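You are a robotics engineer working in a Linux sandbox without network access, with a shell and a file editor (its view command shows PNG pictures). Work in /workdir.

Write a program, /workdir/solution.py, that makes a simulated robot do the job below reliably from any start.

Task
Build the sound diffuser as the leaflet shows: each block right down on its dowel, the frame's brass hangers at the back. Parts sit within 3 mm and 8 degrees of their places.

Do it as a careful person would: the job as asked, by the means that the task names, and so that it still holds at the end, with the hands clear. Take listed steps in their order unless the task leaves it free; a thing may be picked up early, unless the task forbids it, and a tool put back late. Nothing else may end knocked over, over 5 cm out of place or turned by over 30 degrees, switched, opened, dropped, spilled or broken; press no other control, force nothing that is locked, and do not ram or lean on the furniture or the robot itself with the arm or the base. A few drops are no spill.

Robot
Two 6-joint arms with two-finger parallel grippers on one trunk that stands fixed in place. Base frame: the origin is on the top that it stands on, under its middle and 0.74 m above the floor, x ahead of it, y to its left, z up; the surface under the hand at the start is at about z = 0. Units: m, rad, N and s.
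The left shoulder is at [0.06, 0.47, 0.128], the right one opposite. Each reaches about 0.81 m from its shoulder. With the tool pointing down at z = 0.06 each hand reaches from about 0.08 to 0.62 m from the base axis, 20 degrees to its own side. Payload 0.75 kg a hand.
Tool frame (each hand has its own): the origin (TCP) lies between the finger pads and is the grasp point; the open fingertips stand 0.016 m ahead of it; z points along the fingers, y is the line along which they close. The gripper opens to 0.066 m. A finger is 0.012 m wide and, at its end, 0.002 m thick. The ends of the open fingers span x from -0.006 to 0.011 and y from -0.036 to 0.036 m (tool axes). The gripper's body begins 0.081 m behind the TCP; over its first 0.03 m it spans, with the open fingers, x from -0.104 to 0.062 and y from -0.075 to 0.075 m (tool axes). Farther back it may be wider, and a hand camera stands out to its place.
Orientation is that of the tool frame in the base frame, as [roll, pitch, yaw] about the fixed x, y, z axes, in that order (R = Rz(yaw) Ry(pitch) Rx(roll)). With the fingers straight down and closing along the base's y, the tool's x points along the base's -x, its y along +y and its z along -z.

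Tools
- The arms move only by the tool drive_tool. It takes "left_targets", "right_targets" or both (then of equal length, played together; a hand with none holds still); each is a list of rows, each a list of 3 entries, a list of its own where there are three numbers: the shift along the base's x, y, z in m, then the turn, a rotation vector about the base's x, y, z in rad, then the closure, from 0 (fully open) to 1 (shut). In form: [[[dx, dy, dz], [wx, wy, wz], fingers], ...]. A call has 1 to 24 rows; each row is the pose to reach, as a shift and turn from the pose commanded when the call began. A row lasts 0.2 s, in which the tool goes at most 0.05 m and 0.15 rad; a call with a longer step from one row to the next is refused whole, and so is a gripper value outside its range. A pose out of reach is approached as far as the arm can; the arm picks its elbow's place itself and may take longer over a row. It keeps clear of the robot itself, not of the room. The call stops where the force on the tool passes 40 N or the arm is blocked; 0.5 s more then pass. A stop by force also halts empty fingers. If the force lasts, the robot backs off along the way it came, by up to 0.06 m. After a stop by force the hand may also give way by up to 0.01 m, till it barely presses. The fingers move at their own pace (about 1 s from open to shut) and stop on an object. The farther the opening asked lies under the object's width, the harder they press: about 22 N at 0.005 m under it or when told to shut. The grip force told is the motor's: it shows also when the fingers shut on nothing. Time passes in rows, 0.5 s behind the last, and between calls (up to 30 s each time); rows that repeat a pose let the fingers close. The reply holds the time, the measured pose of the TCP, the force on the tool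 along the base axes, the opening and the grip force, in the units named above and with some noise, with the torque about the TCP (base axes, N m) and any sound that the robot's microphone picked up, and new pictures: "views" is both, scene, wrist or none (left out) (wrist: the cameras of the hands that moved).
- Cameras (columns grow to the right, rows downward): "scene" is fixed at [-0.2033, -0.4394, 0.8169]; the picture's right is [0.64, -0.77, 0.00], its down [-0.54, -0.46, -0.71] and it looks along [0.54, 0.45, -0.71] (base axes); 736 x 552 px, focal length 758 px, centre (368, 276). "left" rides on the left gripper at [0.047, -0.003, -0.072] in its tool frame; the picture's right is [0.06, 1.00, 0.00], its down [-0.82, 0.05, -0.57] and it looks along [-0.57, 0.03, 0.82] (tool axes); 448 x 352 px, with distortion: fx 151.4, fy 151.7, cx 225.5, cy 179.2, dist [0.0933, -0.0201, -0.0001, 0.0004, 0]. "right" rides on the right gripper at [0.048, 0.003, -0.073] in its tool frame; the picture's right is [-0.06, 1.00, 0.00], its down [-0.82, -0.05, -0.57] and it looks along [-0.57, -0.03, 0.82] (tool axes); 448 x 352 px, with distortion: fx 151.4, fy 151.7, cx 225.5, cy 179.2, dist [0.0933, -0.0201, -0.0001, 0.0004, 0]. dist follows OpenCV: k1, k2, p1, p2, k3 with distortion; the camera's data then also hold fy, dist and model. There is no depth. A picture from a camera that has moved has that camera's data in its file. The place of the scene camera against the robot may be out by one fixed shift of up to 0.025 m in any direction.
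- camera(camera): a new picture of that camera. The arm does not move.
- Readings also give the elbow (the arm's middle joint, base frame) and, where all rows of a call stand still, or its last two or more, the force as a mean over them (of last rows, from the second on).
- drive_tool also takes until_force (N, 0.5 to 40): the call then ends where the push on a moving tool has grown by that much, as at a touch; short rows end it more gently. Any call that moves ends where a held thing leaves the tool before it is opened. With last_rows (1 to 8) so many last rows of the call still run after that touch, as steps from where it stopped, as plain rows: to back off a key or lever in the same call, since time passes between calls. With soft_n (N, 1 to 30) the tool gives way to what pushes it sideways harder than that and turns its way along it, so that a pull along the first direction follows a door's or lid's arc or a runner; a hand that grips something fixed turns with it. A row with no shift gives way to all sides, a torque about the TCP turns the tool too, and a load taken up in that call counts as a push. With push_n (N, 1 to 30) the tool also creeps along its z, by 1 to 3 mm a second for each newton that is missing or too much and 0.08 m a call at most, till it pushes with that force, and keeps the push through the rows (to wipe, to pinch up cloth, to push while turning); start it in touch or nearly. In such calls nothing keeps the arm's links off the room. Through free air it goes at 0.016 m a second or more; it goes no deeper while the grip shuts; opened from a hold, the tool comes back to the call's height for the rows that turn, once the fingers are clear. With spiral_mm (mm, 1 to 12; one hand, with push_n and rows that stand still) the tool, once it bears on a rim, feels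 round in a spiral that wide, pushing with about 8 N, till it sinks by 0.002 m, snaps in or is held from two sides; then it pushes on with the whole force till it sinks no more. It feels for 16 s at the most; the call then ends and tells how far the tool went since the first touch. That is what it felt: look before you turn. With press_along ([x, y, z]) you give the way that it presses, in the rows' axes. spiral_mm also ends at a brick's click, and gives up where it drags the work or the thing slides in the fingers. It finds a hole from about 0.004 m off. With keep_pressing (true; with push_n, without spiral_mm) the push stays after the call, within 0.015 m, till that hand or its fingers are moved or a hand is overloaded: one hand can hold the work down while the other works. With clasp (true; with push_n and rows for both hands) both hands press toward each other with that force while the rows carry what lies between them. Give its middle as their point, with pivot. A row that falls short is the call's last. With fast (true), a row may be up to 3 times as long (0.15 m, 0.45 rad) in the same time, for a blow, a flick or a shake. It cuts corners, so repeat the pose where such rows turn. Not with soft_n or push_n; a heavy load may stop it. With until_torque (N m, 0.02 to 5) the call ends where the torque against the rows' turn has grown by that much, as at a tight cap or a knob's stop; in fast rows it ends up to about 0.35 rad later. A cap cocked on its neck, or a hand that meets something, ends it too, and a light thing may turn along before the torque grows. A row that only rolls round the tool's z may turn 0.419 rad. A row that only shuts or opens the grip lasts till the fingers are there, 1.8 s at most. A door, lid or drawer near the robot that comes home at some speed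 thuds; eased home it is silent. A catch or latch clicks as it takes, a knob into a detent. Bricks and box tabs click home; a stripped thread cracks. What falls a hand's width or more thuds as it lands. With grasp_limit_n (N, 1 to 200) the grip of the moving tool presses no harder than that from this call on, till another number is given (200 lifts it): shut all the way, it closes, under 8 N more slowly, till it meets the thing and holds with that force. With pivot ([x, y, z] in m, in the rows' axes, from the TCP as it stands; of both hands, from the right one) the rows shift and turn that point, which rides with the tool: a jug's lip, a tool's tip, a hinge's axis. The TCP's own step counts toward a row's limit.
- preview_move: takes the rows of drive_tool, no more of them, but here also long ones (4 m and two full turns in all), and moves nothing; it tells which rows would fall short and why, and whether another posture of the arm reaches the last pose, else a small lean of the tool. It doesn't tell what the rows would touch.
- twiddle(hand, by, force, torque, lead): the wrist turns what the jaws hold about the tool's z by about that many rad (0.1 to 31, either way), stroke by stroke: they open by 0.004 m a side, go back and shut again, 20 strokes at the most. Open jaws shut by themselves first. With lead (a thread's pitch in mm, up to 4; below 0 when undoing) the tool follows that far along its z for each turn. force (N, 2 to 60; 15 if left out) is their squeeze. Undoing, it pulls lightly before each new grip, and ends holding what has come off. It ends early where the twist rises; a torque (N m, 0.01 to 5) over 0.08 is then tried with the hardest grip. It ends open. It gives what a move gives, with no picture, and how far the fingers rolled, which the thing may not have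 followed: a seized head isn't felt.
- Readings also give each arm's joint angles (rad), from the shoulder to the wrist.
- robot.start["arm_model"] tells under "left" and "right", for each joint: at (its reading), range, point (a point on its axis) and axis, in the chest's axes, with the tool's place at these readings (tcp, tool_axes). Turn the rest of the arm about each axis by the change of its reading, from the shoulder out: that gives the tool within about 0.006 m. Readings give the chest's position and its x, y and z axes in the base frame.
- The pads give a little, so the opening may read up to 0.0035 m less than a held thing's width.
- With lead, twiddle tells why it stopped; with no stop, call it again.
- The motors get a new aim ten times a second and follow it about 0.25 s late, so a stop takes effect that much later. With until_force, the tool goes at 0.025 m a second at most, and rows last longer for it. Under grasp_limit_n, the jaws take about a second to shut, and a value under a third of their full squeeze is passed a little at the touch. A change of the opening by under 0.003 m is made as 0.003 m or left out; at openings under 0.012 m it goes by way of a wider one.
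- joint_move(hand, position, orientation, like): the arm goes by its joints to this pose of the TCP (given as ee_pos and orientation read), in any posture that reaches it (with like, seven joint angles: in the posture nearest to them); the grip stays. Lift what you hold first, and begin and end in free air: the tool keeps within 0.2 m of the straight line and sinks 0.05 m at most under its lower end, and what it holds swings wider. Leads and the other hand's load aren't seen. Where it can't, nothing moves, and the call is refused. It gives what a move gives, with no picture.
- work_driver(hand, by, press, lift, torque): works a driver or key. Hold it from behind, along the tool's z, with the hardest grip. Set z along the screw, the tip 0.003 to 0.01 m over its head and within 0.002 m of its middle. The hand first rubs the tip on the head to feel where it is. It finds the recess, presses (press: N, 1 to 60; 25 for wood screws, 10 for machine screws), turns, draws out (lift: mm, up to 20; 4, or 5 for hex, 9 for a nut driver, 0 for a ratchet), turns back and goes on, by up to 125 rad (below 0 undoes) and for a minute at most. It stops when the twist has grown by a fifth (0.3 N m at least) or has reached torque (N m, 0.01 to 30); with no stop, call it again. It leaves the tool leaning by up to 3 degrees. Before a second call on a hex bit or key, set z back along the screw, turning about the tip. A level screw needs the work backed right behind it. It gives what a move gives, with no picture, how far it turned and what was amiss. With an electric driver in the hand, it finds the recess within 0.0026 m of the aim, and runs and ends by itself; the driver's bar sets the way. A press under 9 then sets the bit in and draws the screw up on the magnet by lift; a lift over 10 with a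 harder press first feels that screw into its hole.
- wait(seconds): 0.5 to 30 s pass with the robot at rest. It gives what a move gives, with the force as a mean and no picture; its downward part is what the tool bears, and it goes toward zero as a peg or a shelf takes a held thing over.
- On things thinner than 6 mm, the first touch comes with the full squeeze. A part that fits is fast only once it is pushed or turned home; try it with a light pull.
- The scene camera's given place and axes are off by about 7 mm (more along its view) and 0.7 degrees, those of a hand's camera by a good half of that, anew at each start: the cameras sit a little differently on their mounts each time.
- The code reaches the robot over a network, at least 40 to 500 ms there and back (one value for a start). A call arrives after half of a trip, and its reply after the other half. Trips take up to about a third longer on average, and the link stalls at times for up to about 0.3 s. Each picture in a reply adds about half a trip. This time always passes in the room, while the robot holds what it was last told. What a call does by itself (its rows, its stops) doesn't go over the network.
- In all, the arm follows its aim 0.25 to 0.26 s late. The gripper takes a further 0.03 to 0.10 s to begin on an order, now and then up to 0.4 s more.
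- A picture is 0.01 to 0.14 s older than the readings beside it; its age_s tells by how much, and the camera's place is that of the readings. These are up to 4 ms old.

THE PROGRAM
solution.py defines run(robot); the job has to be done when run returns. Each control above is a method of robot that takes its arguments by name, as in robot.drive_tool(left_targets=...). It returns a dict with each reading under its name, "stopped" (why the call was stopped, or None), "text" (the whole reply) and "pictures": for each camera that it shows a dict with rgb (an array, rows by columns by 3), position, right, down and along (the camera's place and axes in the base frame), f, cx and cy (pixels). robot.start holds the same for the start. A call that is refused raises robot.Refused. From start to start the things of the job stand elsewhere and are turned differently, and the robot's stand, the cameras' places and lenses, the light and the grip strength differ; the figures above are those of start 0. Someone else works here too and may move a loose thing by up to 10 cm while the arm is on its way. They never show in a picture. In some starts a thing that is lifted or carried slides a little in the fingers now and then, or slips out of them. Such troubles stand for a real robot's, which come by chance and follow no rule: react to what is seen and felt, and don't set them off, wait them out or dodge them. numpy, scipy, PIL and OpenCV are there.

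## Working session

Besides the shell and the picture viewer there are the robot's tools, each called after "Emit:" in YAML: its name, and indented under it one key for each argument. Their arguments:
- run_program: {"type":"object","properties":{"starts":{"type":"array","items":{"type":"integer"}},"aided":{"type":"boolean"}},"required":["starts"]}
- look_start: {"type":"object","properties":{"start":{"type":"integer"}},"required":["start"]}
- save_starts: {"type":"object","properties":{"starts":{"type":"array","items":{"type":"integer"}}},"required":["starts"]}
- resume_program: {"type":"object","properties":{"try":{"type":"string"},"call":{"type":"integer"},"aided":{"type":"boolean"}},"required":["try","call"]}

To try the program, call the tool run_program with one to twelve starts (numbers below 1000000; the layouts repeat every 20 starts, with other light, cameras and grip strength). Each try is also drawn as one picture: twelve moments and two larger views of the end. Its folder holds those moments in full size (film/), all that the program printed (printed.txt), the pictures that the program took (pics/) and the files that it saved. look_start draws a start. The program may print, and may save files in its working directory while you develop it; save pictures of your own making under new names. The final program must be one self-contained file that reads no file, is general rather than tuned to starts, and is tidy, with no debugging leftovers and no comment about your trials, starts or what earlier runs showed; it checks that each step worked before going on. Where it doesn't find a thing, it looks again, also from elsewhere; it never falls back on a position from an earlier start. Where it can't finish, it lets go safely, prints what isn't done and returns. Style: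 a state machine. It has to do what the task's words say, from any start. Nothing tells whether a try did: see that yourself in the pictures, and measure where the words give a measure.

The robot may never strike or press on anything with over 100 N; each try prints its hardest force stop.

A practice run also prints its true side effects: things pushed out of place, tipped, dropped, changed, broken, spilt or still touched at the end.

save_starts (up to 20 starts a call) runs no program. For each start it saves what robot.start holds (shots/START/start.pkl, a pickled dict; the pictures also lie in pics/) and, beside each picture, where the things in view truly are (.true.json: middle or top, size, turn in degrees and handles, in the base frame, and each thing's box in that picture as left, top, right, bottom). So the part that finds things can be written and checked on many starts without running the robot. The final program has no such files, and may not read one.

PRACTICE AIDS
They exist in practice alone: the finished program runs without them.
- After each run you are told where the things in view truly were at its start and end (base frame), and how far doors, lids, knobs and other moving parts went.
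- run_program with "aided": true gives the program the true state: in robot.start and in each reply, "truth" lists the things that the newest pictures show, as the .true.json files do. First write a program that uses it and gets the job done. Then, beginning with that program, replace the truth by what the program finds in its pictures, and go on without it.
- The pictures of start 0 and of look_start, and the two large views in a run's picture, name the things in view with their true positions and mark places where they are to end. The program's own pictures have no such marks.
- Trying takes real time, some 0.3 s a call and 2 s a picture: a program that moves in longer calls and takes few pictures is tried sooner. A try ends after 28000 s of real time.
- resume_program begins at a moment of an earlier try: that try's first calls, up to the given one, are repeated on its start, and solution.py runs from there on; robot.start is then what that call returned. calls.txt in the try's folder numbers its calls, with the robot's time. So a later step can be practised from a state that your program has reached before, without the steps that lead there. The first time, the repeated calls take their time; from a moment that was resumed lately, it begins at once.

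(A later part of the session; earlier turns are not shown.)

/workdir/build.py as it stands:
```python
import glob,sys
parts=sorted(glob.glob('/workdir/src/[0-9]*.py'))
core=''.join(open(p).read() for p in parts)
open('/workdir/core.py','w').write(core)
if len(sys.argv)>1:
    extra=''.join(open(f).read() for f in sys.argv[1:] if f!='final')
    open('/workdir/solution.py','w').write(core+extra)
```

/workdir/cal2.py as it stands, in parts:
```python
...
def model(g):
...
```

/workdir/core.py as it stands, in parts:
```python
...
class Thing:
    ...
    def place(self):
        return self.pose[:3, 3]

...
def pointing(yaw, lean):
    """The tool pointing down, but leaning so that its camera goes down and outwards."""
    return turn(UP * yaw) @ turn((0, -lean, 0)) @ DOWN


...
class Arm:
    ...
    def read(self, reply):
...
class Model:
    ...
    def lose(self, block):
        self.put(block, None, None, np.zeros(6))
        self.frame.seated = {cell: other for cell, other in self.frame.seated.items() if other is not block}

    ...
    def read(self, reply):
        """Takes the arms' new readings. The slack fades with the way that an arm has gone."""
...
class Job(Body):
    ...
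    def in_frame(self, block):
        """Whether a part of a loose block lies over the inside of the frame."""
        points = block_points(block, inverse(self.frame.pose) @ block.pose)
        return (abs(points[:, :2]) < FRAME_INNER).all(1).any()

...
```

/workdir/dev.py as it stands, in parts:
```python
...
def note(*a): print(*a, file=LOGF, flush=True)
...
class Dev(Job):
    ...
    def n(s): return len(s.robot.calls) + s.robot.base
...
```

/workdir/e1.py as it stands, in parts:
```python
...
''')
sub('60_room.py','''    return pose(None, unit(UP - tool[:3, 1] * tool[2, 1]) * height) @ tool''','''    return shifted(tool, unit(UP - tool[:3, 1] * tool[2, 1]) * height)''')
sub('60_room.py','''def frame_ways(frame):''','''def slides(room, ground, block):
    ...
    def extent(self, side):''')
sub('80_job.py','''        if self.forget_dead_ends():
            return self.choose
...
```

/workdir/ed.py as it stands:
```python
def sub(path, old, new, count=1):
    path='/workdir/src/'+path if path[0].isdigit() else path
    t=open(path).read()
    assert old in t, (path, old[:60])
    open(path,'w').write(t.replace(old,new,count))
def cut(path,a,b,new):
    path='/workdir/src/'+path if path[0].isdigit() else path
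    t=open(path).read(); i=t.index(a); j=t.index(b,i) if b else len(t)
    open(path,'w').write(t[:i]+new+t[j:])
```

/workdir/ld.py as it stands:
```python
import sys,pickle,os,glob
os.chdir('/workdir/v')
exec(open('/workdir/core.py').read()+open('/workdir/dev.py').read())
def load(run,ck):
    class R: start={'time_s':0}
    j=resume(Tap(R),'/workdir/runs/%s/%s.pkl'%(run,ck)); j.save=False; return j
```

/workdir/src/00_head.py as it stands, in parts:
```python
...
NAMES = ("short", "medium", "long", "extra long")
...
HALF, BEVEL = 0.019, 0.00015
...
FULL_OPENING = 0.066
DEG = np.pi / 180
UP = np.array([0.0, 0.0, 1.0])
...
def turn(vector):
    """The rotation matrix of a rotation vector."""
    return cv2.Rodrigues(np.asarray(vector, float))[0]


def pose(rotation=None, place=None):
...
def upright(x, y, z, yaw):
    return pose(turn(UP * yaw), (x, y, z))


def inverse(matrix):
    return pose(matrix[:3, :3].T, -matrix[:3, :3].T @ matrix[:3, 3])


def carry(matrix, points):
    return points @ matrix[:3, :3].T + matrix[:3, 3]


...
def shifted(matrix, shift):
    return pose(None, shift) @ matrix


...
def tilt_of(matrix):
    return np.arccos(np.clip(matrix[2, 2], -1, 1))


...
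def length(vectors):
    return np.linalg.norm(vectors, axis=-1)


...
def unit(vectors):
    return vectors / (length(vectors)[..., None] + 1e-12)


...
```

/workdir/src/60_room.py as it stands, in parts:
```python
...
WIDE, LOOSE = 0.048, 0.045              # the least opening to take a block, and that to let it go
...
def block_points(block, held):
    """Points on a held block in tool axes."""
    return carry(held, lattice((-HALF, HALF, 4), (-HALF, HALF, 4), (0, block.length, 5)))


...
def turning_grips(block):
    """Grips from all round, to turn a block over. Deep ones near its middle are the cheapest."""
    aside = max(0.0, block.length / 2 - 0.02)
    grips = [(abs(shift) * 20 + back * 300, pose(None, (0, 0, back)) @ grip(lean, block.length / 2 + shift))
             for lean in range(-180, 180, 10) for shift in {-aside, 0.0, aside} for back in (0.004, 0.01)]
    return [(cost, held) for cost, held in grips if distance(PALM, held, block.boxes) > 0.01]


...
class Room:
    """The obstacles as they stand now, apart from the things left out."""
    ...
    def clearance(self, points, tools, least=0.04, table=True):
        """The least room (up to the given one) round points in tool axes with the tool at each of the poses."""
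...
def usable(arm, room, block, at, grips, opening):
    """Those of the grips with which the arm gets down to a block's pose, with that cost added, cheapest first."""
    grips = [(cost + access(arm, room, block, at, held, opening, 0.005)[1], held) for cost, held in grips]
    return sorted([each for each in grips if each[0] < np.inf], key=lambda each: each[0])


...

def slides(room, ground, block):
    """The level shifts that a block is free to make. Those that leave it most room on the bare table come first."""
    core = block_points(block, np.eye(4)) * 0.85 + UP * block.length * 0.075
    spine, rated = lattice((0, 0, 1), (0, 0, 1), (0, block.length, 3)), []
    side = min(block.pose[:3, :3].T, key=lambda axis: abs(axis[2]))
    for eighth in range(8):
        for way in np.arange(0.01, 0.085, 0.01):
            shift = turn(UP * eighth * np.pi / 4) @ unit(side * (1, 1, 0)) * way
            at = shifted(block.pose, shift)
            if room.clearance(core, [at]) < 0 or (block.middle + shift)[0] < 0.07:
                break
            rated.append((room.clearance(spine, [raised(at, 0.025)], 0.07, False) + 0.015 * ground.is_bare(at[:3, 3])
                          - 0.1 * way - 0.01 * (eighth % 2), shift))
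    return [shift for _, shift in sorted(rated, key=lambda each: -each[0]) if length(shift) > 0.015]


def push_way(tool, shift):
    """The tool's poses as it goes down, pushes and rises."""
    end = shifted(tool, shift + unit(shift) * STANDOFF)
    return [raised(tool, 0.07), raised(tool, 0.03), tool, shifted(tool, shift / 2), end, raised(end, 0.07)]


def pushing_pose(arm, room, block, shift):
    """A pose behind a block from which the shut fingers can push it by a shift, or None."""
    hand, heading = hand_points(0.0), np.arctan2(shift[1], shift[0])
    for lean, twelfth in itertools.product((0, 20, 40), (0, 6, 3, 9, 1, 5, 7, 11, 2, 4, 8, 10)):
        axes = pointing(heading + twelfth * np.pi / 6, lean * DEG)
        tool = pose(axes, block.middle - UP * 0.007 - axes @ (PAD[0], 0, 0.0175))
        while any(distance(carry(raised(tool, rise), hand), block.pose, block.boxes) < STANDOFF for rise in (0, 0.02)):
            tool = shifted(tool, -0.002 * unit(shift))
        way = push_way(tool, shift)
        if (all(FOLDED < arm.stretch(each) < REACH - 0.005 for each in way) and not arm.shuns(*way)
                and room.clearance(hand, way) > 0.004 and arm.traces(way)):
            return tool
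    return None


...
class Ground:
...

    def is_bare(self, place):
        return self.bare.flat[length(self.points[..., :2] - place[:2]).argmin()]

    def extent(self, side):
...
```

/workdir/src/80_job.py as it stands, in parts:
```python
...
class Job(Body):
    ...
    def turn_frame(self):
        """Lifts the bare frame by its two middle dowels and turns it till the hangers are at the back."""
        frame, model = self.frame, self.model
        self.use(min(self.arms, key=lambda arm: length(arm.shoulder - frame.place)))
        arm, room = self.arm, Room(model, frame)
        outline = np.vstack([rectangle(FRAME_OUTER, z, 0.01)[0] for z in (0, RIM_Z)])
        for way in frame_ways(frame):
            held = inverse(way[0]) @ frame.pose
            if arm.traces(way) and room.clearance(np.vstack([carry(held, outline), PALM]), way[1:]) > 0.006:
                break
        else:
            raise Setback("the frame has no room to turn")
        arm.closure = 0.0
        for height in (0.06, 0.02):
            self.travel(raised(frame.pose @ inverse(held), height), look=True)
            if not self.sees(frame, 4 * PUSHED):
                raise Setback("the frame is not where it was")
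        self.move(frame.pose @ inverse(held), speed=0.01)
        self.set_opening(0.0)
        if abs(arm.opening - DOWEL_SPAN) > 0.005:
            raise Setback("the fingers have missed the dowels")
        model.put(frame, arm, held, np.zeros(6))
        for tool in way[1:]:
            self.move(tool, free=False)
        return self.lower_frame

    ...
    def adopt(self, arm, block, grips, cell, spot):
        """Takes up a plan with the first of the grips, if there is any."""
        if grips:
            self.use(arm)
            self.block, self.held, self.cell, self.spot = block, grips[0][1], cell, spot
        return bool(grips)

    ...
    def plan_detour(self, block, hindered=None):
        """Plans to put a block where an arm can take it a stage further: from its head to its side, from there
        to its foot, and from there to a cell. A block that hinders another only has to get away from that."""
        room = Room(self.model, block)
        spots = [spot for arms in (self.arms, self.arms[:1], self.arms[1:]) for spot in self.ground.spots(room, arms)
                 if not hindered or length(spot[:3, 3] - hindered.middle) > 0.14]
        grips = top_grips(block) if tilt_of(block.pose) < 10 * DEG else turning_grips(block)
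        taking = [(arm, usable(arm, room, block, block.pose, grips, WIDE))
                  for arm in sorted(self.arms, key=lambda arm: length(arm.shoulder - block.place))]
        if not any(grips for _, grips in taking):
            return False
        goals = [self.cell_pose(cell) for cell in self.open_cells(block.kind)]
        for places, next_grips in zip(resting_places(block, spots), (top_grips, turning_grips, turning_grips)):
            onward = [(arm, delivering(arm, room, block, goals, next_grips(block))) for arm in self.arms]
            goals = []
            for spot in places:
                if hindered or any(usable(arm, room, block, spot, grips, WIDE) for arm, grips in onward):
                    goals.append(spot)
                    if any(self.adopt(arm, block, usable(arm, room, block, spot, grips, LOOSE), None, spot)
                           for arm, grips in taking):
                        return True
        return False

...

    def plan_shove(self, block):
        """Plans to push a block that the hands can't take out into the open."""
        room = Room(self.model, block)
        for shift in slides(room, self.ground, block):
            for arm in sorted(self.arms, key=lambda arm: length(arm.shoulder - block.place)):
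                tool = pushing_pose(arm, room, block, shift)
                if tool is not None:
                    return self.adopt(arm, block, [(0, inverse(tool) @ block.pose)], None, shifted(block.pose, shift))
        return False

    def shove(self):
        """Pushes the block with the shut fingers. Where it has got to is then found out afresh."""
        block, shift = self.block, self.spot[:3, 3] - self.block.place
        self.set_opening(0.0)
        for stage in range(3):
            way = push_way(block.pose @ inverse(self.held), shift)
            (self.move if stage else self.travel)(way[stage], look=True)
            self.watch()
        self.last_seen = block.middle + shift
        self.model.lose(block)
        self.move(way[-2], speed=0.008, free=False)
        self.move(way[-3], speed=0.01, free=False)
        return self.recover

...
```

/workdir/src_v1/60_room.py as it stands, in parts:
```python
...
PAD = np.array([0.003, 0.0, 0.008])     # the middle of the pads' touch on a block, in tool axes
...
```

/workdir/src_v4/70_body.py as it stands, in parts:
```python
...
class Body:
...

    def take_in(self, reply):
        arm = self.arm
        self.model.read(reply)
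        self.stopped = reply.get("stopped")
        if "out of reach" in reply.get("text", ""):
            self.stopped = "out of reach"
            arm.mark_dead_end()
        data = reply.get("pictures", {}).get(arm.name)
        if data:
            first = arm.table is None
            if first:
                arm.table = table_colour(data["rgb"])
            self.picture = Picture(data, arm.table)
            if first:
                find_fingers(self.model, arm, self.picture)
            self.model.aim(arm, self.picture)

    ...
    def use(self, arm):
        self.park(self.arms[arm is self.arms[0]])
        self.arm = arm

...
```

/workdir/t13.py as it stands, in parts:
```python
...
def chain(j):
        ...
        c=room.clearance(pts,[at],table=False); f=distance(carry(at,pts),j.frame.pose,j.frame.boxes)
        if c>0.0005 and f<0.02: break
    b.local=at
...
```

```bash
cd /workdir && cat > e2.py <<'EOF'
from ed import *
cut('60_room.py','def slides(','def push_way','''def slides(room, ground, block):
    """The level shifts that a block can make without meeting a thing or a tray's edge, the shortest first."""
    core = block_points(block, np.eye(4)) * 0.85 + UP * block.length * 0.075
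    side = unit(min(block.pose[:3, :3].T, key=lambda axis: abs(axis[2])) * (1, 1, 0))
    shifts, on_tray = [], ground.on_tray(carry(block.pose, core))
    for eighth in (0, 2, 4, 6, 1, 3, 5, 7):
        for way in np.arange(1, 15) * 0.01:
            shift = turn(UP * eighth * np.pi / 4) @ side * way
            at = shifted(block.pose, shift)
            if room.clearance(core, [at]) < 0 or ground.on_tray(carry(at, core)) > on_tray or at[0, 3] < 0.06:
                break
            shifts.append(shift)
    return [shift for way in (0.03, 0.05, 0.08, 0.11, 0.14) for shift in shifts if np.isclose(length(shift), way)]


''')
sub('60_room.py','''    def is_bare(self, place):
        return self.bare.flat[length(self.points[..., :2] - place[:2]).argmin()]
''','''    def on_tray(self, points):
        return any(length((points - stand)[:, :2]).min() < 0.035 for stand in self.stands)
''')
sub('60_room.py','''    for lean, twelfth in itertools.product((0, 20, 40), (0, 6, 3, 9, 1, 5, 7, 11, 2, 4, 8, 10)):
        axes = pointing(heading + twelfth * np.pi / 6, lean * DEG)
        tool = pose(axes, block.middle - UP * 0.007 - axes @ (PAD[0], 0, 0.0175))
''','''    for height, lean, eighth in itertools.product((-0.007, 0.011), (0, 20, 40), (0, 4, 2, 6, 1, 3, 5, 7)):
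        axes = pointing(heading + eighth * np.pi / 4, lean * DEG)
        tool = pose(axes, block.middle + UP * height - axes @ (PAD[0], 0, 0.0175))
''')
cut('80_job.py','    def plan_shove','    def shove','''    def plan_shove(self, block):
        """Plans to push a block that the hands can't take till they have ample room, or else a little way."""
        room, grips = Room(self.model, block), turning_grips(block)[::5]
        shifts = slides(room, self.ground, block)
        roomy = (shift for shift in shifts
                 if any(usable(arm, room, block, shifted(block.pose, shift), grips, FULL_OPENING) for arm in self.arms))
        for shift in itertools.chain(roomy, shifts):
            for arm in self.nearest_arms(block):
                tool = pushing_pose(arm, room, block, shift)
                if tool is not None:
                    return self.adopt(arm, block, [(0, inverse(tool) @ block.pose)], None, shifted(block.pose, shift))
        return False

''')
sub('80_job.py','''        taking = [(arm, usable(arm, room, block, block.pose, grips, WIDE))
                  for arm in sorted(self.arms, key=lambda arm: length(arm.shoulder - block.place))]
''','''        taking = [(arm, usable(arm, room, block, block.pose, grips, WIDE)) for arm in self.nearest_arms(block)]
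''')
sub('80_job.py','''self.use(min(self.arms, key=lambda arm: length(arm.shoulder - frame.place)))''','''self.use(self.nearest_arms(frame)[0])''')
sub('70_body.py','''    def take_in(self, reply):''','''    def nearest_arms(self, thing):
        return sorted(self.arms, key=lambda arm: length(arm.shoulder - thing.place))

    def take_in(self, reply):''')
EOF
python3 e2.py && python3 build.py && sed -i 's/if c>0.0005 and f<0.02: break/if c>0.0005 and f<0.009: break/' t13.py && (timeout 570 python3 t13.py 3 60 > v/t13_1.txt 2>&1 & timeout 570 python3 t13.py 4 60 > v/t13_2.txt 2>&1; wait); cat v/t13_1.txt v/t13_2.txt
```

```text
start53 273 X [355.  14.] loc [ 95. 128.] ax [-1.  -0.1] gap 1 lspot 23s | rspot 6s | rcell 0s
start47 243 X [349. -50.] loc [157.  24.] ax [-1. -0.] gap 6 shover [80.  3.] 7s | rspot 20s | rspot 10s | rcell 0s
start49 281 X [419. 252.] loc [-159.   98.] ax [1.  0.1] gap 4 lspot 5s | lcell 1s
start49 098 M [416. 210.] loc [-118.   98.] ax [-0.1  1. ] gap 5 shovel [30.  4.] 6s | lspot 27s | rspot 6s | rcell 1s
start47 021 S [290. 262.] loc [-158.  -16.] ax [-0.8  0.6] gap 4 FAIL 3s
start49 112 M [202. -49.] loc [ 153. -102.] ax [0.5 0.9] gap 8 rspot 5s | rcell 1s
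start50 259 X [389. 306.] loc [-189.   94.] ax [-0.1 -1. ] gap 9 lspot 6s | lcell 1s
start49 031 S [403.  91.] loc [ 2. 92.] ax [-0.1 -1. ] gap 1 shovel [30. -2.] 3s | rspot 8s | lcell 1s
start50 207 L [416. 212.] loc [-95. 121.] ax [1.  0.1] gap 8 lspot 23s | rspot 4s | rcell 0s
start56 287 X [384.   5.] loc [ 56. 132.] ax [-0.8 -0.6] gap 6 shovel [29. -6.] 3s | rspot 19s | rspot 4s | rcell 0s
start49 281 X [407. 251.] loc [-157.   85.] ax [ 0.3 -1. ] gap 4 lspot 13s | lspot 4s | lcell 1s
start56 076 S [302. 206.] loc [-152.   69.] ax [-1.  0.] gap 2 FAIL 2s
start46 282 X [118. 195.] loc [-190.  -47.] ax [ 0.5 -0.9] gap 4 lspot 21s | lspot 6s | rcell 1s
start56 048 S [232. 200.] loc [-150.   -0.] ax [1.  0.1] gap 1 shovel [-22.  20.] 3s | lspot 12s | lspot 3s | rcell 0s
start47 280 X [208. 280.] loc [-180.  -98.] ax [-0.2  1. ] gap 2 lspot 7s | rcell 0s
start49 211 L [220. 262.] loc [-159. -102.] ax [ 0.1 -1. ] gap 6 lspot 18s | lspot 5s | lcell 1s
start53 218 L [348.  99.] loc [ 13. 106.] ax [-0.  1.] gap 8 lspot 17s | rspot 4s | lcell 1s
start56 022 S [137. 133.] loc [ -93. -101.] ax [-0.4  0.9] gap 7 shovel [-27. -13.] 4s | lspot 3s | rcell 0s
start46 245 X [119. 166.] loc [-161.  -50.] ax [0.9 0.5] gap 2 lspot 7s | rcell 1s
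start47 300 X [190.  37.] loc [  61. -129.] ax [1.  0.2] gap 4 lspot 12s | rspot 5s | lcell 1s
start56 233 X [356. -80.] loc [139.  98.] ax [0. 1.] gap 9 rspot 26s | rspot 7s | rcell 1s
start50 288 X [195. 134.] loc [ -20. -104.] ax [-0.3  1. ] gap 1 lspot 17s | lspot 7s | lcell 1s
start50 074 S [347. 266.] loc [-150.   52.] ax [-0.2  1. ] gap 2 lspot 12s | lspot 3s | rcell 0s
start49 178 L [271. -68.] loc [169. -32.] ax [0.9 0.5] gap 2 rspot 23s | rspot 5s | rcell 0s
start47 300 X [398. -67.] loc [177.  73.] ax [-0.9  0.5] gap 1 rspot 13s | rspot 6s | lcell 1s
start46 151 M [142. 172.] loc [-166.  -26.] ax [-0.9  0.5] gap 5 lspot 3s | rcell 1s
start56 076 S [150.  44.] loc [ -3. -97.] ax [-1.  -0.2] gap 9 lspot 14s | lspot 3s | rcell 0s
start53 140 M [145. 122.] loc [ 25. -98.] ax [0.2 1. ] gap 8 shovel [-30.   5.] 10s | lspot 24s | lspot 6s | rcell 1s
start49 281 X [366. 259.] loc [-163.   44.] ax [1.  0.1] gap 8 lspot 3s | lcell 1s
start47 058 S [415. -23.] loc [133.  93.] ax [0.1 1. ] gap 3 shovel [23. 19.] 3s | lspot 12s | lspot 3s | lcell 1s
start53 111 M [210. -27.] loc [161.  -6.] ax [-0.1 -1. ] gap 3 lspot 27s | lspot 6s | rcell 0s
start56 233 X [374. 113.] loc [-52. 131.] ax [-0.9  0.4] gap 5 lspot 28s | rspot 7s | rcell 1s
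start49 263 X [431.  10.] loc [ 82. 124.] ax [0.6 0.8] gap 8 rspot 19s | lspot 5s | rcell 0s
start50 062 S [394.  96.] loc [20. 98.] ax [ 0.2 -1. ] gap 5 shovel [30.  5.] 3s | rspot 2s | rcell 0s
start49 031 S [280. -55.] loc [155. -24.] ax [ 1.  -0.1] gap 5 shover [-23. -20.] 4s | rspot 14s | lspot 4s | lcell 1s
start47 310 X [354. 299.] loc [-192.   50.] ax [ 0.1 -1. ] gap 9 lspot 13s | rspot 6s | lcell 1s
start49 145 M [212. 147.] loc [ -43. -103.] ax [ 0.3 -0.9] gap 4 lspot 19s | rspot 14s | rcell 0s
start46 074 S [ 105. -124.] loc [126. -92.] ax [ 1. -0.] gap 4 rspot 11s | rspot 4s | rcell 0s
start47 176 L [418. 254.] loc [-143.  111.] ax [-0.9 -0.4] gap 2 lspot 5s | rcell 0s
start56 114 M [355.  66.] loc [ -8. 109.] ax [-1.   0.1] gap 7 lspot 23s | rspot 6s | rcell 1s
start50 062 S [202.  61.] loc [ 54. -94.] ax [-0.9  0.4] gap 2 lspot 11s | rspot 2s | rcell 0s
start46 019 S [291. -45.] loc [ 65. 100.] ax [-0.9  0.5] gap 6 rspot 13s | lspot 5s | rcell 0s
start56 087 S [295. 204.] loc [-150.   63.] ax [-0.1  1. ] gap 5 lspot 12s | lspot 2s | rcell 0s
start46 019 S [ 99. -71.] loc [ 72. -94.] ax [-0.4  0.9] gap 1 shover [-28. -12.] 5s | rspot 13s | lspot 5s | rcell 0s
start50 242 X [199.  50.] loc [ 67. -98.] ax [0.1 1. ] gap 4 shover [ -4. -50.] 7s | rspot 18s | rspot 6s | rcell 0s
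start50 288 X [226. -75.] loc [189. -77.] ax [-0.2  1. ] gap 4 rspot 16s | lspot 6s | lcell 1s
start49 062 S [361. -64.] loc [159.  59.] ax [0.6 0.8] gap 6 r(other)spot 2s | rspot 10s | lspot 2s | lcell 1s
start56 184 L [ 214. -125.] loc [171. -48.] ax [ 0.9 -0.4] gap 4 rspot 25s | rspot 6s | rcell 1s
start53 236 X [269. 314.] loc [-185.   -9.] ax [-0.2 -1. ] gap 2 lspot 22s | rspot 7s | rcell 0s
start46 048 S [ 98. -58.] loc [ 60. -94.] ax [-1.  -0.2] gap 6 rspot 14s | lspot 4s | rcell 1s
start53 097 M [120.  28.] loc [ 121. -107.] ax [-0.8 -0.6] gap 3 lspot 26s | lspot 6s | rcell 1s
start49 194 L [316. -82.] loc [180.  14.] ax [0.2 1. ] gap 9 rspot 20s | lspot 6s | lcell 1s
start53 021 S [263. -31.] loc [156.  45.] ax [-0.4 -0.9] gap 7 rspot 14s | lspot 4s | rcell 0s
start50 050 S [358. -41.] loc [156.  61.] ax [-1.  0.] gap 7 shover [30. -0.] 4s | r(other)spot 3s | rspot 13s | lspot 3s | lcell 1s
```

```bash
cd /workdir && cat > t14.py <<'EOF'
exec(open('/workdir/ld.py').read())
for run,ck,p,ax in (('031_start47','ck_021_choose',(.290,.262),(-.8,.6)),('031_start56','ck_076_choose',(.302,.206),(-1,0))):
    j=load(run,ck); j.use=lambda arm: setattr(j,'arm',arm); j.fruitless=0
    due=[b for b in j.model.loose if b.kind==0]; b=due[0]
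    for o in due[1:]: j.model.lose(o)
    b.local=upright(*p,0,np.arctan2(ax[1],ax[0]))@pose(turn((0,np.pi/2,0)),(-b.length/2,0,HALF))
    room=Room(j.model,b)
    print([( 'SMLX'[o.kind],(o.place*1e3).round()[:2]) for o in j.model.loose if length(o.place-b.middle)<.15])
    S=slides(room,j.ground,b); print(len(S),[tuple((s[:2]*1e3).round()) for s in S])
    for s in S[:6]: print(s, [pushing_pose(a,room,b,s) is not None for a in j.arms])
    print([len(usable(a,room,b,b.pose,turning_grips(b),WIDE)) for a in j.arms])
    others=sorted(j.model.loose,key=lambda o:length(o.middle-b.middle))[1:5]
    print([len(usable(a,Room(j.model,b,*others),b,b.pose,turning_grips(b),WIDE)) for a in j.arms])
EOF
python3 t14.py
```

```text
[('L', array([396., 309.])), ('S', array([302., 253.])), ('M', array([327., 305.])), ('L', array([324., 375.]))]
0 []
[0, 0]
[1, 0]
[('X', array([335., 326.])), ('M', array([256., 241.])), ('L', array([335., 254.])), ('S', array([317., 206.])), ('L', array([264., 322.]))]
0 []
[0, 0]
[0, 0]
```

```bash
cd /workdir && cat > e3.py <<'EOF'
from ed import *
sub('60_room.py','''    def on_tray(self, points):
        return any(length((points - stand)[:, :2]).min() < 0.035 for stand in self.stands)
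''','''    def near_stands(self, points, reach):
        return any(length((points - stand)[:, :2]).min() < reach for stand in self.stands)
''')
sub('60_room.py','''ground.on_tray(carry(block.pose, core))''','''ground.near_stands(carry(block.pose, core), 0.035)''')
sub('60_room.py','''            if room.clearance(core, [at]) < 0 or ground.on_tray(carry(at, core)) > on_tray or at[0, 3] < 0.06:
''','''            meets_tray = not on_tray and ground.near_stands(carry(at, core), 0.022)
            if meets_tray or room.clearance(core, [at]) < 0 or at[0, 3] < 0.06:
''')
EOF
python3 e3.py && python3 build.py && python3 t14.py
```

```text
[('L', array([396., 309.])), ('S', array([302., 253.])), ('M', array([327., 305.])), ('L', array([324., 375.]))]
5 [(np.float64(-30.0), np.float64(-4.0)), (np.float64(-49.0), np.float64(-7.0)), (np.float64(-79.0), np.float64(-11.0)), (np.float64(-109.0), np.float64(-16.0)), (np.float64(-139.0), np.float64(-20.0))]
[-0.03 -0.    0.  ] [True, False]
[-0.05 -0.01  0.  ] [True, False]
[-0.08 -0.01  0.  ] [True, False]
[-0.11 -0.02  0.  ] [True, False]
[-0.14 -0.02  0.  ] [True, False]
[0, 0]
[1, 0]
[('X', array([335., 326.])), ('M', array([256., 241.])), ('L', array([335., 254.])), ('S', array([317., 206.])), ('L', array([264., 322.]))]
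4 [(np.float64(30.0), np.float64(-0.0)), (np.float64(50.0), np.float64(-0.0)), (np.float64(80.0), np.float64(-0.0)), (np.float64(110.0), np.float64(-0.0))]
[ 0.03 -0.    0.  ] [True, False]
[ 0.05 -0.    0.  ] [True, False]
[ 0.08 -0.    0.  ] [True, False]
[ 0.11 -0.    0.  ] [True, False]
[0, 0]
[0, 0]
```

```bash
cd /workdir && cat > exp10.py <<'EOF'
# shoves each fallen block once
class Exp2(Exp):
    shoved = ()
    def choose(s):
        k = len(s.frame.seated)
        for b in s.model.loose:
            if k not in s.shoved and (tilt_of(b.pose) > .3 or s.in_frame(b)):
                s.shoved += (k,)
                if s.plan_shove(b):
                    note('== choose call %d t 0 real' % s.n()); note('   plan', s.arm.name, NAMES[b.kind], (b.middle * 1e3).round(), '->', ((s.spot[:3, 3] - b.place) * 1e3).round())
                    return s.shove
        return Dev.choose(s)
JOB = Exp2
SEED = 7
Exp.share = 0.3; Exp.late = 0.6
EOF
python3 build.py dev.py cfg0.py
```

```text
(no output)
```

Emit:
run_program:
  starts: [1005]
  aided: true

```text
start 1005: the program ran to its end; ended at 771 s after 346 calls; force stops 0; side effects: none; picture: runs/033_start1005/film.png
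truly, at the start (base frame, m): diffuser frame middle [0.311, 0.101, 0.016], turned -81.0 degrees; extra long block middle [0.402, 0.461, 0.057], turned -89.0 degrees; extra long block middle [0.399, -0.101, 0.057], turned -95.0 degrees; extra long block middle [0.401, 0.392, 0.057], turned -87.0 degrees; long block middle [0.402, -0.17, 0.044], turned -95.0 degrees; long block middle [0.399, 0.32, 0.044], turned -95.0 degrees; extra long block middle [0.401, -0.238, 0.057], turned -92.0 degrees; medium block middle [0.331, 0.459, 0.032], turned -93.0 degrees; long block middle [0.331, -0.1, 0.044], turned -93.0 degrees; long block middle [0.33, 0.389, 0.044], turned -96.0 degrees; medium block middle [0.329, -0.172, 0.032], turned -95.0 degrees; medium block middle [0.331, 0.319, 0.032], turned -86.0 degrees; medium block middle [0.33, -0.24, 0.032], turned -87.0 degrees; medium block middle [0.258, 0.458, 0.032], turned -94.0 degrees; short block middle [0.261, -0.1, 0.019], turned -91.0 degrees; short block middle [0.259, 0.39, 0.019], turned -86.0 degrees
truly, at the end (base frame, m): diffuser frame middle [0.311, 0.101, 0.016], turned -81.0 degrees; extra long block middle [0.251, 0.152, 0.068], turned -80.0 degrees; extra long block middle [0.346, 0.047, 0.068], turned -81.0 degrees; extra long block middle [0.322, 0.202, 0.068], turned -171.0 degrees; long block middle [0.262, 0.074, 0.055], turned -81.0 degrees; long block middle [0.334, 0.125, 0.055], turned -81.0 degrees; extra long block middle [0.295, 0.119, 0.068], turned 8.0 degrees; medium block middle [0.328, 0.164, 0.043], turned -171.0 degrees; long block middle [0.313, 0.003, 0.055], turned -81.0 degrees; long block middle [0.289, 0.158, 0.055], turned -82.0 degrees; medium block middle [0.352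, 0.008, 0.043], turned 9.0 degrees; medium block middle [0.301, 0.08, 0.043], turned -171.0 degrees; medium block middle [0.268, 0.035, 0.043], turned 9.0 degrees; medium block middle [0.245, 0.19, 0.043], turned -81.0 degrees; short block middle [0.307, 0.041, 0.03], turned 9.0 degrees; short block middle [0.283, 0.197, 0.03], turned -171.0 degrees
Setback: the left arm was stopped: stopped in row 4 (left hand): the held thing left the tool; the commanded pose is now the measured one
The diffuser is built.
seated 18 calls 346
```

```bash
cd /workdir && python3 brief.py 033_start1005; python3 build.py dev.py exp6.py exp10.py
```

```text
runs/033_start1005
  c105 t249 L M [325 460 4] -> (0, 1) l15 d195 !!grasp left arm was stopped: stopped in row 4 (left hand):  ex M [325 462 32] FOUND [325 462 31] axis [-0 -0 1] n 9 F 4.5 m 89
  c314 t692 R X [ 399 -238 4] -> [150 0 0] l15 d270 n 8 F 9.4 m 98
  seats 18 worst [0.7, 0.9, 0.6, 1.1, 1.3, 1.0] Fmax 18.2 min* [66, 70, 76] == finish call 345 t 768 real 1244 cpu 91
```

Emit:
run_program:
  starts: [5,6,12,17]
  aided: true

```text
start 5: the program ran to its end; ended at 1863 s after 648 calls; force stops 0; side effects: none; picture: runs/034_start5/film.png
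truly, at the start (base frame, m): diffuser frame middle [0.311, 0.101, 0.016], turned -81.0 degrees; extra long block middle [0.402, 0.461, 0.057], turned -89.0 degrees; extra long block middle [0.399, -0.101, 0.057], turned -95.0 degrees; extra long block middle [0.401, 0.392, 0.057], turned -87.0 degrees; long block middle [0.402, -0.17, 0.044], turned -95.0 degrees; long block middle [0.399, 0.32, 0.044], turned -95.0 degrees; extra long block middle [0.401, -0.238, 0.057], turned -92.0 degrees; medium block middle [0.331, 0.459, 0.032], turned -93.0 degrees; long block middle [0.331, -0.1, 0.044], turned -93.0 degrees; long block middle [0.33, 0.389, 0.044], turned -96.0 degrees; medium block middle [0.329, -0.172, 0.032], turned -95.0 degrees; medium block middle [0.331, 0.319, 0.032], turned -86.0 degrees; medium block middle [0.33, -0.24, 0.032], turned -87.0 degrees; medium block middle [0.258, 0.458, 0.032], turned -94.0 degrees; short block middle [0.261, -0.1, 0.019], turned -91.0 degrees; short block middle [0.259, 0.39, 0.019], turned -86.0 degrees
truly, at the end (base frame, m): diffuser frame middle [0.311, 0.101, 0.016], turned -81.0 degrees; extra long block middle [0.322, 0.202, 0.068], turned -171.0 degrees; extra long block middle [0.346, 0.048, 0.068], turned -82.0 degrees; extra long block middle [0.251, 0.152, 0.068], turned -171.0 degrees; long block middle [0.262, 0.074, 0.055], turned -82.0 degrees; long block middle [0.313, 0.003, 0.055], turned -171.0 degrees; extra long block middle [0.295, 0.119, 0.068], turned -82.0 degrees; medium block middle [0.328, 0.163, 0.043], turned -172.0 degrees; long block middle [0.334, 0.125, 0.055], turned -172.0 degrees; long block middle [0.289, 0.158, 0.055], turned -82.0 degrees; medium block middle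 [0.352, 0.008, 0.043], turned 9.0 degrees; medium block middle [0.301, 0.08, 0.043], turned 99.0 degrees; medium block middle [0.268, 0.035, 0.043], turned -171.0 degrees; medium block middle [0.245, 0.19, 0.043], turned -81.0 degrees; short block middle [0.307, 0.041, 0.03], turned 9.0 degrees; short block middle [0.283, 0.196, 0.03], turned -171.0 degrees
Setback: another block is not where it was
Setback: dropped
Setback: dropped
Setback: dropped
Setback: dropped
Setback: dropped
Setback: dropped
The diffuser is built.
seated 18 calls 648

start 6: the program ran to its end; ended at 1221 s after 446 calls; force stops 0; side effects: none; picture: runs/034_start6/film.png
truly, at the start (base frame, m): diffuser frame middle [0.201, 0.015, 0.016], turned -84.0 degrees; extra long block middle [0.294, 0.369, 0.057], turned 80.0 degrees; extra long block middle [0.312, -0.198, 0.057], turned 57.0 degrees; extra long block middle [0.301, 0.283, 0.057], turned -89.0 degrees; long block middle [0.302, -0.27, 0.044], turned -95.0 degrees; long block middle [0.297, 0.212, 0.044], turned -97.0 degrees; extra long block middle [0.301, -0.338, 0.057], turned -92.0 degrees; medium block middle [0.234, 0.353, 0.032], turned -95.0 degrees; long block middle [0.231, -0.199, 0.044], turned -93.0 degrees; long block middle [0.23, 0.283, 0.044], turned -98.0 degrees; medium block middle [0.229, -0.272, 0.032], turned -95.0 degrees; medium block middle [0.228, 0.213, 0.032], turned -88.0 degrees; medium block middle [0.23, -0.34, 0.032], turned -87.0 degrees; medium block middle [0.161, 0.355, 0.032], turned -96.0 degrees; short block middle [0.161, -0.2, 0.019], turned -91.0 degrees; short block middle [0.159, 0.287, 0.019], turned -88.0 degrees
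truly, at the end (base frame, m): diffuser frame middle [0.201, 0.015, 0.016], turned -84.0 degrees; extra long block middle [0.143, 0.068, 0.068], turned -174.0 degrees; extra long block middle [0.186, 0.033, 0.068], turned 96.0 degrees; extra long block middle [0.217, 0.115, 0.068], turned -84.0 degrees; long block middle [0.151, -0.01, 0.055], turned -84.0 degrees; long block middle [0.226, 0.037, 0.055], turned -84.0 degrees; extra long block middle [0.234, -0.041, 0.068], turned 6.0 degrees; medium block middle [0.191, -0.007, 0.043], turned -174.0 degrees; long block middle [0.199, -0.084, 0.055], turned -84.0 degrees; long block middle [0.183, 0.072, 0.055], turned -84.0 degrees; medium block middle [0.238, -0.08, 0.043], turned -84.0 degrees; medium block middle [0.222, 0.076, 0.043], turned -84.0 degrees; medium block middle [0.156, -0.049, 0.043], turned 6.0 degrees; medium block middle [0.14, 0.107, 0.043], turned -84.0 degrees; short block middle [0.195, -0.045, 0.03], turned 6.0 degrees; short block middle [0.148, 0.029, 0.03], turned -174.0 degrees
Setback: dropped
Setback: dropped
Setback: dropped
Setback: dropped
Setback: dropped
The diffuser is built.
seated 18 calls 446

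start 12: the program ran to its end; ended at 1125 s after 494 calls; force stops 0; side effects: none; picture: runs/034_start12/film.png
truly, at the start (base frame, m): diffuser frame middle [0.33, 0.06, 0.016], turned -90.0 degrees; extra long block middle [0.394, 0.397, 0.057], turned -88.0 degrees; extra long block middle [0.4, -0.144, 0.057], turned -99.0 degrees; extra long block middle [0.394, 0.328, 0.057], turned -87.0 degrees; long block middle [0.398, -0.213, 0.044], turned -99.0 degrees; long block middle [0.393, 0.257, 0.044], turned -94.0 degrees; extra long block middle [0.392, -0.281, 0.057], turned -96.0 degrees; medium block middle [0.324, 0.395, 0.032], turned -92.0 degrees; long block middle [0.332, -0.138, 0.044], turned -96.0 degrees; long block middle [0.323, 0.325, 0.044], turned -95.0 degrees; medium block middle [0.325, -0.21, 0.032], turned -99.0 degrees; medium block middle [0.325, 0.255, 0.032], turned -86.0 degrees; medium block middle [0.321, -0.279, 0.032], turned -91.0 degrees; medium block middle [0.251, 0.393, 0.032], turned -94.0 degrees; short block middle [0.262, -0.134, 0.019], turned -95.0 degrees; short block middle [0.252, 0.325, 0.019], turned -85.0 degrees
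truly, at the end (base frame, m): diffuser frame middle [0.33, 0.06, 0.016], turned -90.0 degrees; extra long block middle [0.278, 0.118, 0.068], turned -91.0 degrees; extra long block middle [0.357, 0.001, 0.068], turned -90.0 degrees; extra long block middle [0.357, 0.158, 0.068], turned -90.0 degrees; long block middle [0.278, 0.041, 0.055], turned -90.0 degrees; long block middle [0.356, 0.08, 0.055], turned -90.0 degrees; extra long block middle [0.317, 0.079, 0.068], turned -180.0 degrees; medium block middle [0.357, 0.119, 0.043], turned -90.0 degrees; long block middle [0.317, -0.038, 0.055], turned -90.0 degrees; long block middle [0.317, 0.119, 0.055], turned -90.0 degrees; medium block middle [0.278, 0.001, 0.043], turned -90.0 degrees; medium block middle [0.317, 0.04, 0.043], turned 90.0 degrees; medium block middle [0.356, -0.038, 0.043], turned -90.0 degrees; medium block middle [0.278, 0.158, 0.043], turned -90.0 degrees; short block middle [0.357, 0.04, 0.03], turned 0.0 degrees; short block middle [0.317, 0.158, 0.03], turned 180.0 degrees
Setback: dropped
Setback: dropped
Setback: dropped
Setback: dropped
The diffuser is built.
seated 18 calls 494

start 17: the program ran to its end; ended at 1397 s after 563 calls; force stops 0; side effects: none; picture: runs/034_start17/film.png
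truly, at the start (base frame, m): diffuser frame middle [0.323, 0.112, 0.016], turned -86.0 degrees; extra long block middle [0.39, 0.456, 0.057], turned -86.0 degrees; extra long block middle [0.399, -0.1, 0.057], turned -95.0 degrees; extra long block middle [0.393, 0.387, 0.057], turned -85.0 degrees; long block middle [0.402, -0.17, 0.044], turned -95.0 degrees; long block middle [0.394, 0.315, 0.044], turned -92.0 degrees; extra long block middle [0.401, -0.238, 0.057], turned -92.0 degrees; medium block middle [0.32, 0.451, 0.032], turned -90.0 degrees; long block middle [0.331, -0.099, 0.044], turned -93.0 degrees; long block middle [0.322, 0.38, 0.044], turned -93.0 degrees; medium block middle [0.329, -0.172, 0.032], turned -95.0 degrees; medium block middle [0.337, 0.301, 0.032], turned 63.0 degrees; medium block middle [0.33, -0.24, 0.032], turned -87.0 degrees; medium block middle [0.247, 0.447, 0.032], turned -92.0 degrees; short block middle [0.261, -0.1, 0.019], turned -91.0 degrees; short block middle [0.261, -0.17, 0.019], turned -96.0 degrees
truly, at the end (base frame, m): diffuser frame middle [0.323, 0.112, 0.016], turned -86.0 degrees; extra long block middle [0.343, 0.211, 0.068], turned -86.0 degrees; extra long block middle [0.353, 0.055, 0.068], turned -86.0 degrees; extra long block middle [0.267, 0.167, 0.068], turned 94.0 degrees; long block middle [0.272, 0.089, 0.055], turned -83.0 degrees; long block middle [0.348, 0.133, 0.055], turned -176.0 degrees; extra long block middle [0.309, 0.13, 0.068], turned 4.0 degrees; medium block middle [0.345, 0.172, 0.043], turned -176.0 degrees; long block middle [0.316, 0.014, 0.055], turned -86.0 degrees; long block middle [0.306, 0.17, 0.055], turned -86.0 degrees; medium block middle [0.275, 0.049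, 0.043], turned -176.0 degrees; medium block middle [0.311, 0.091, 0.043], turned 96.0 degrees; medium block middle [0.355, 0.016, 0.043], turned 4.0 degrees; medium block middle [0.264, 0.206, 0.043], turned -86.0 degrees; short block middle [0.27, 0.128, 0.03], turned 4.0 degrees; short block middle [0.304, 0.209, 0.03], turned -176.0 degrees
Setback: dropped
Setback: the right arm was stopped: stopped in row 11 (right hand): the held thing left the tool; the commanded pose is now the measured one
Setback: dropped
Setback: the right arm was stopped: stopped in row 4 (right hand): the held thing left the tool; the commanded pose is now the measured one
Setback: dropped
Setback: dropped
Setback: dropped
The diffuser is built.
seated 18 calls 563
```

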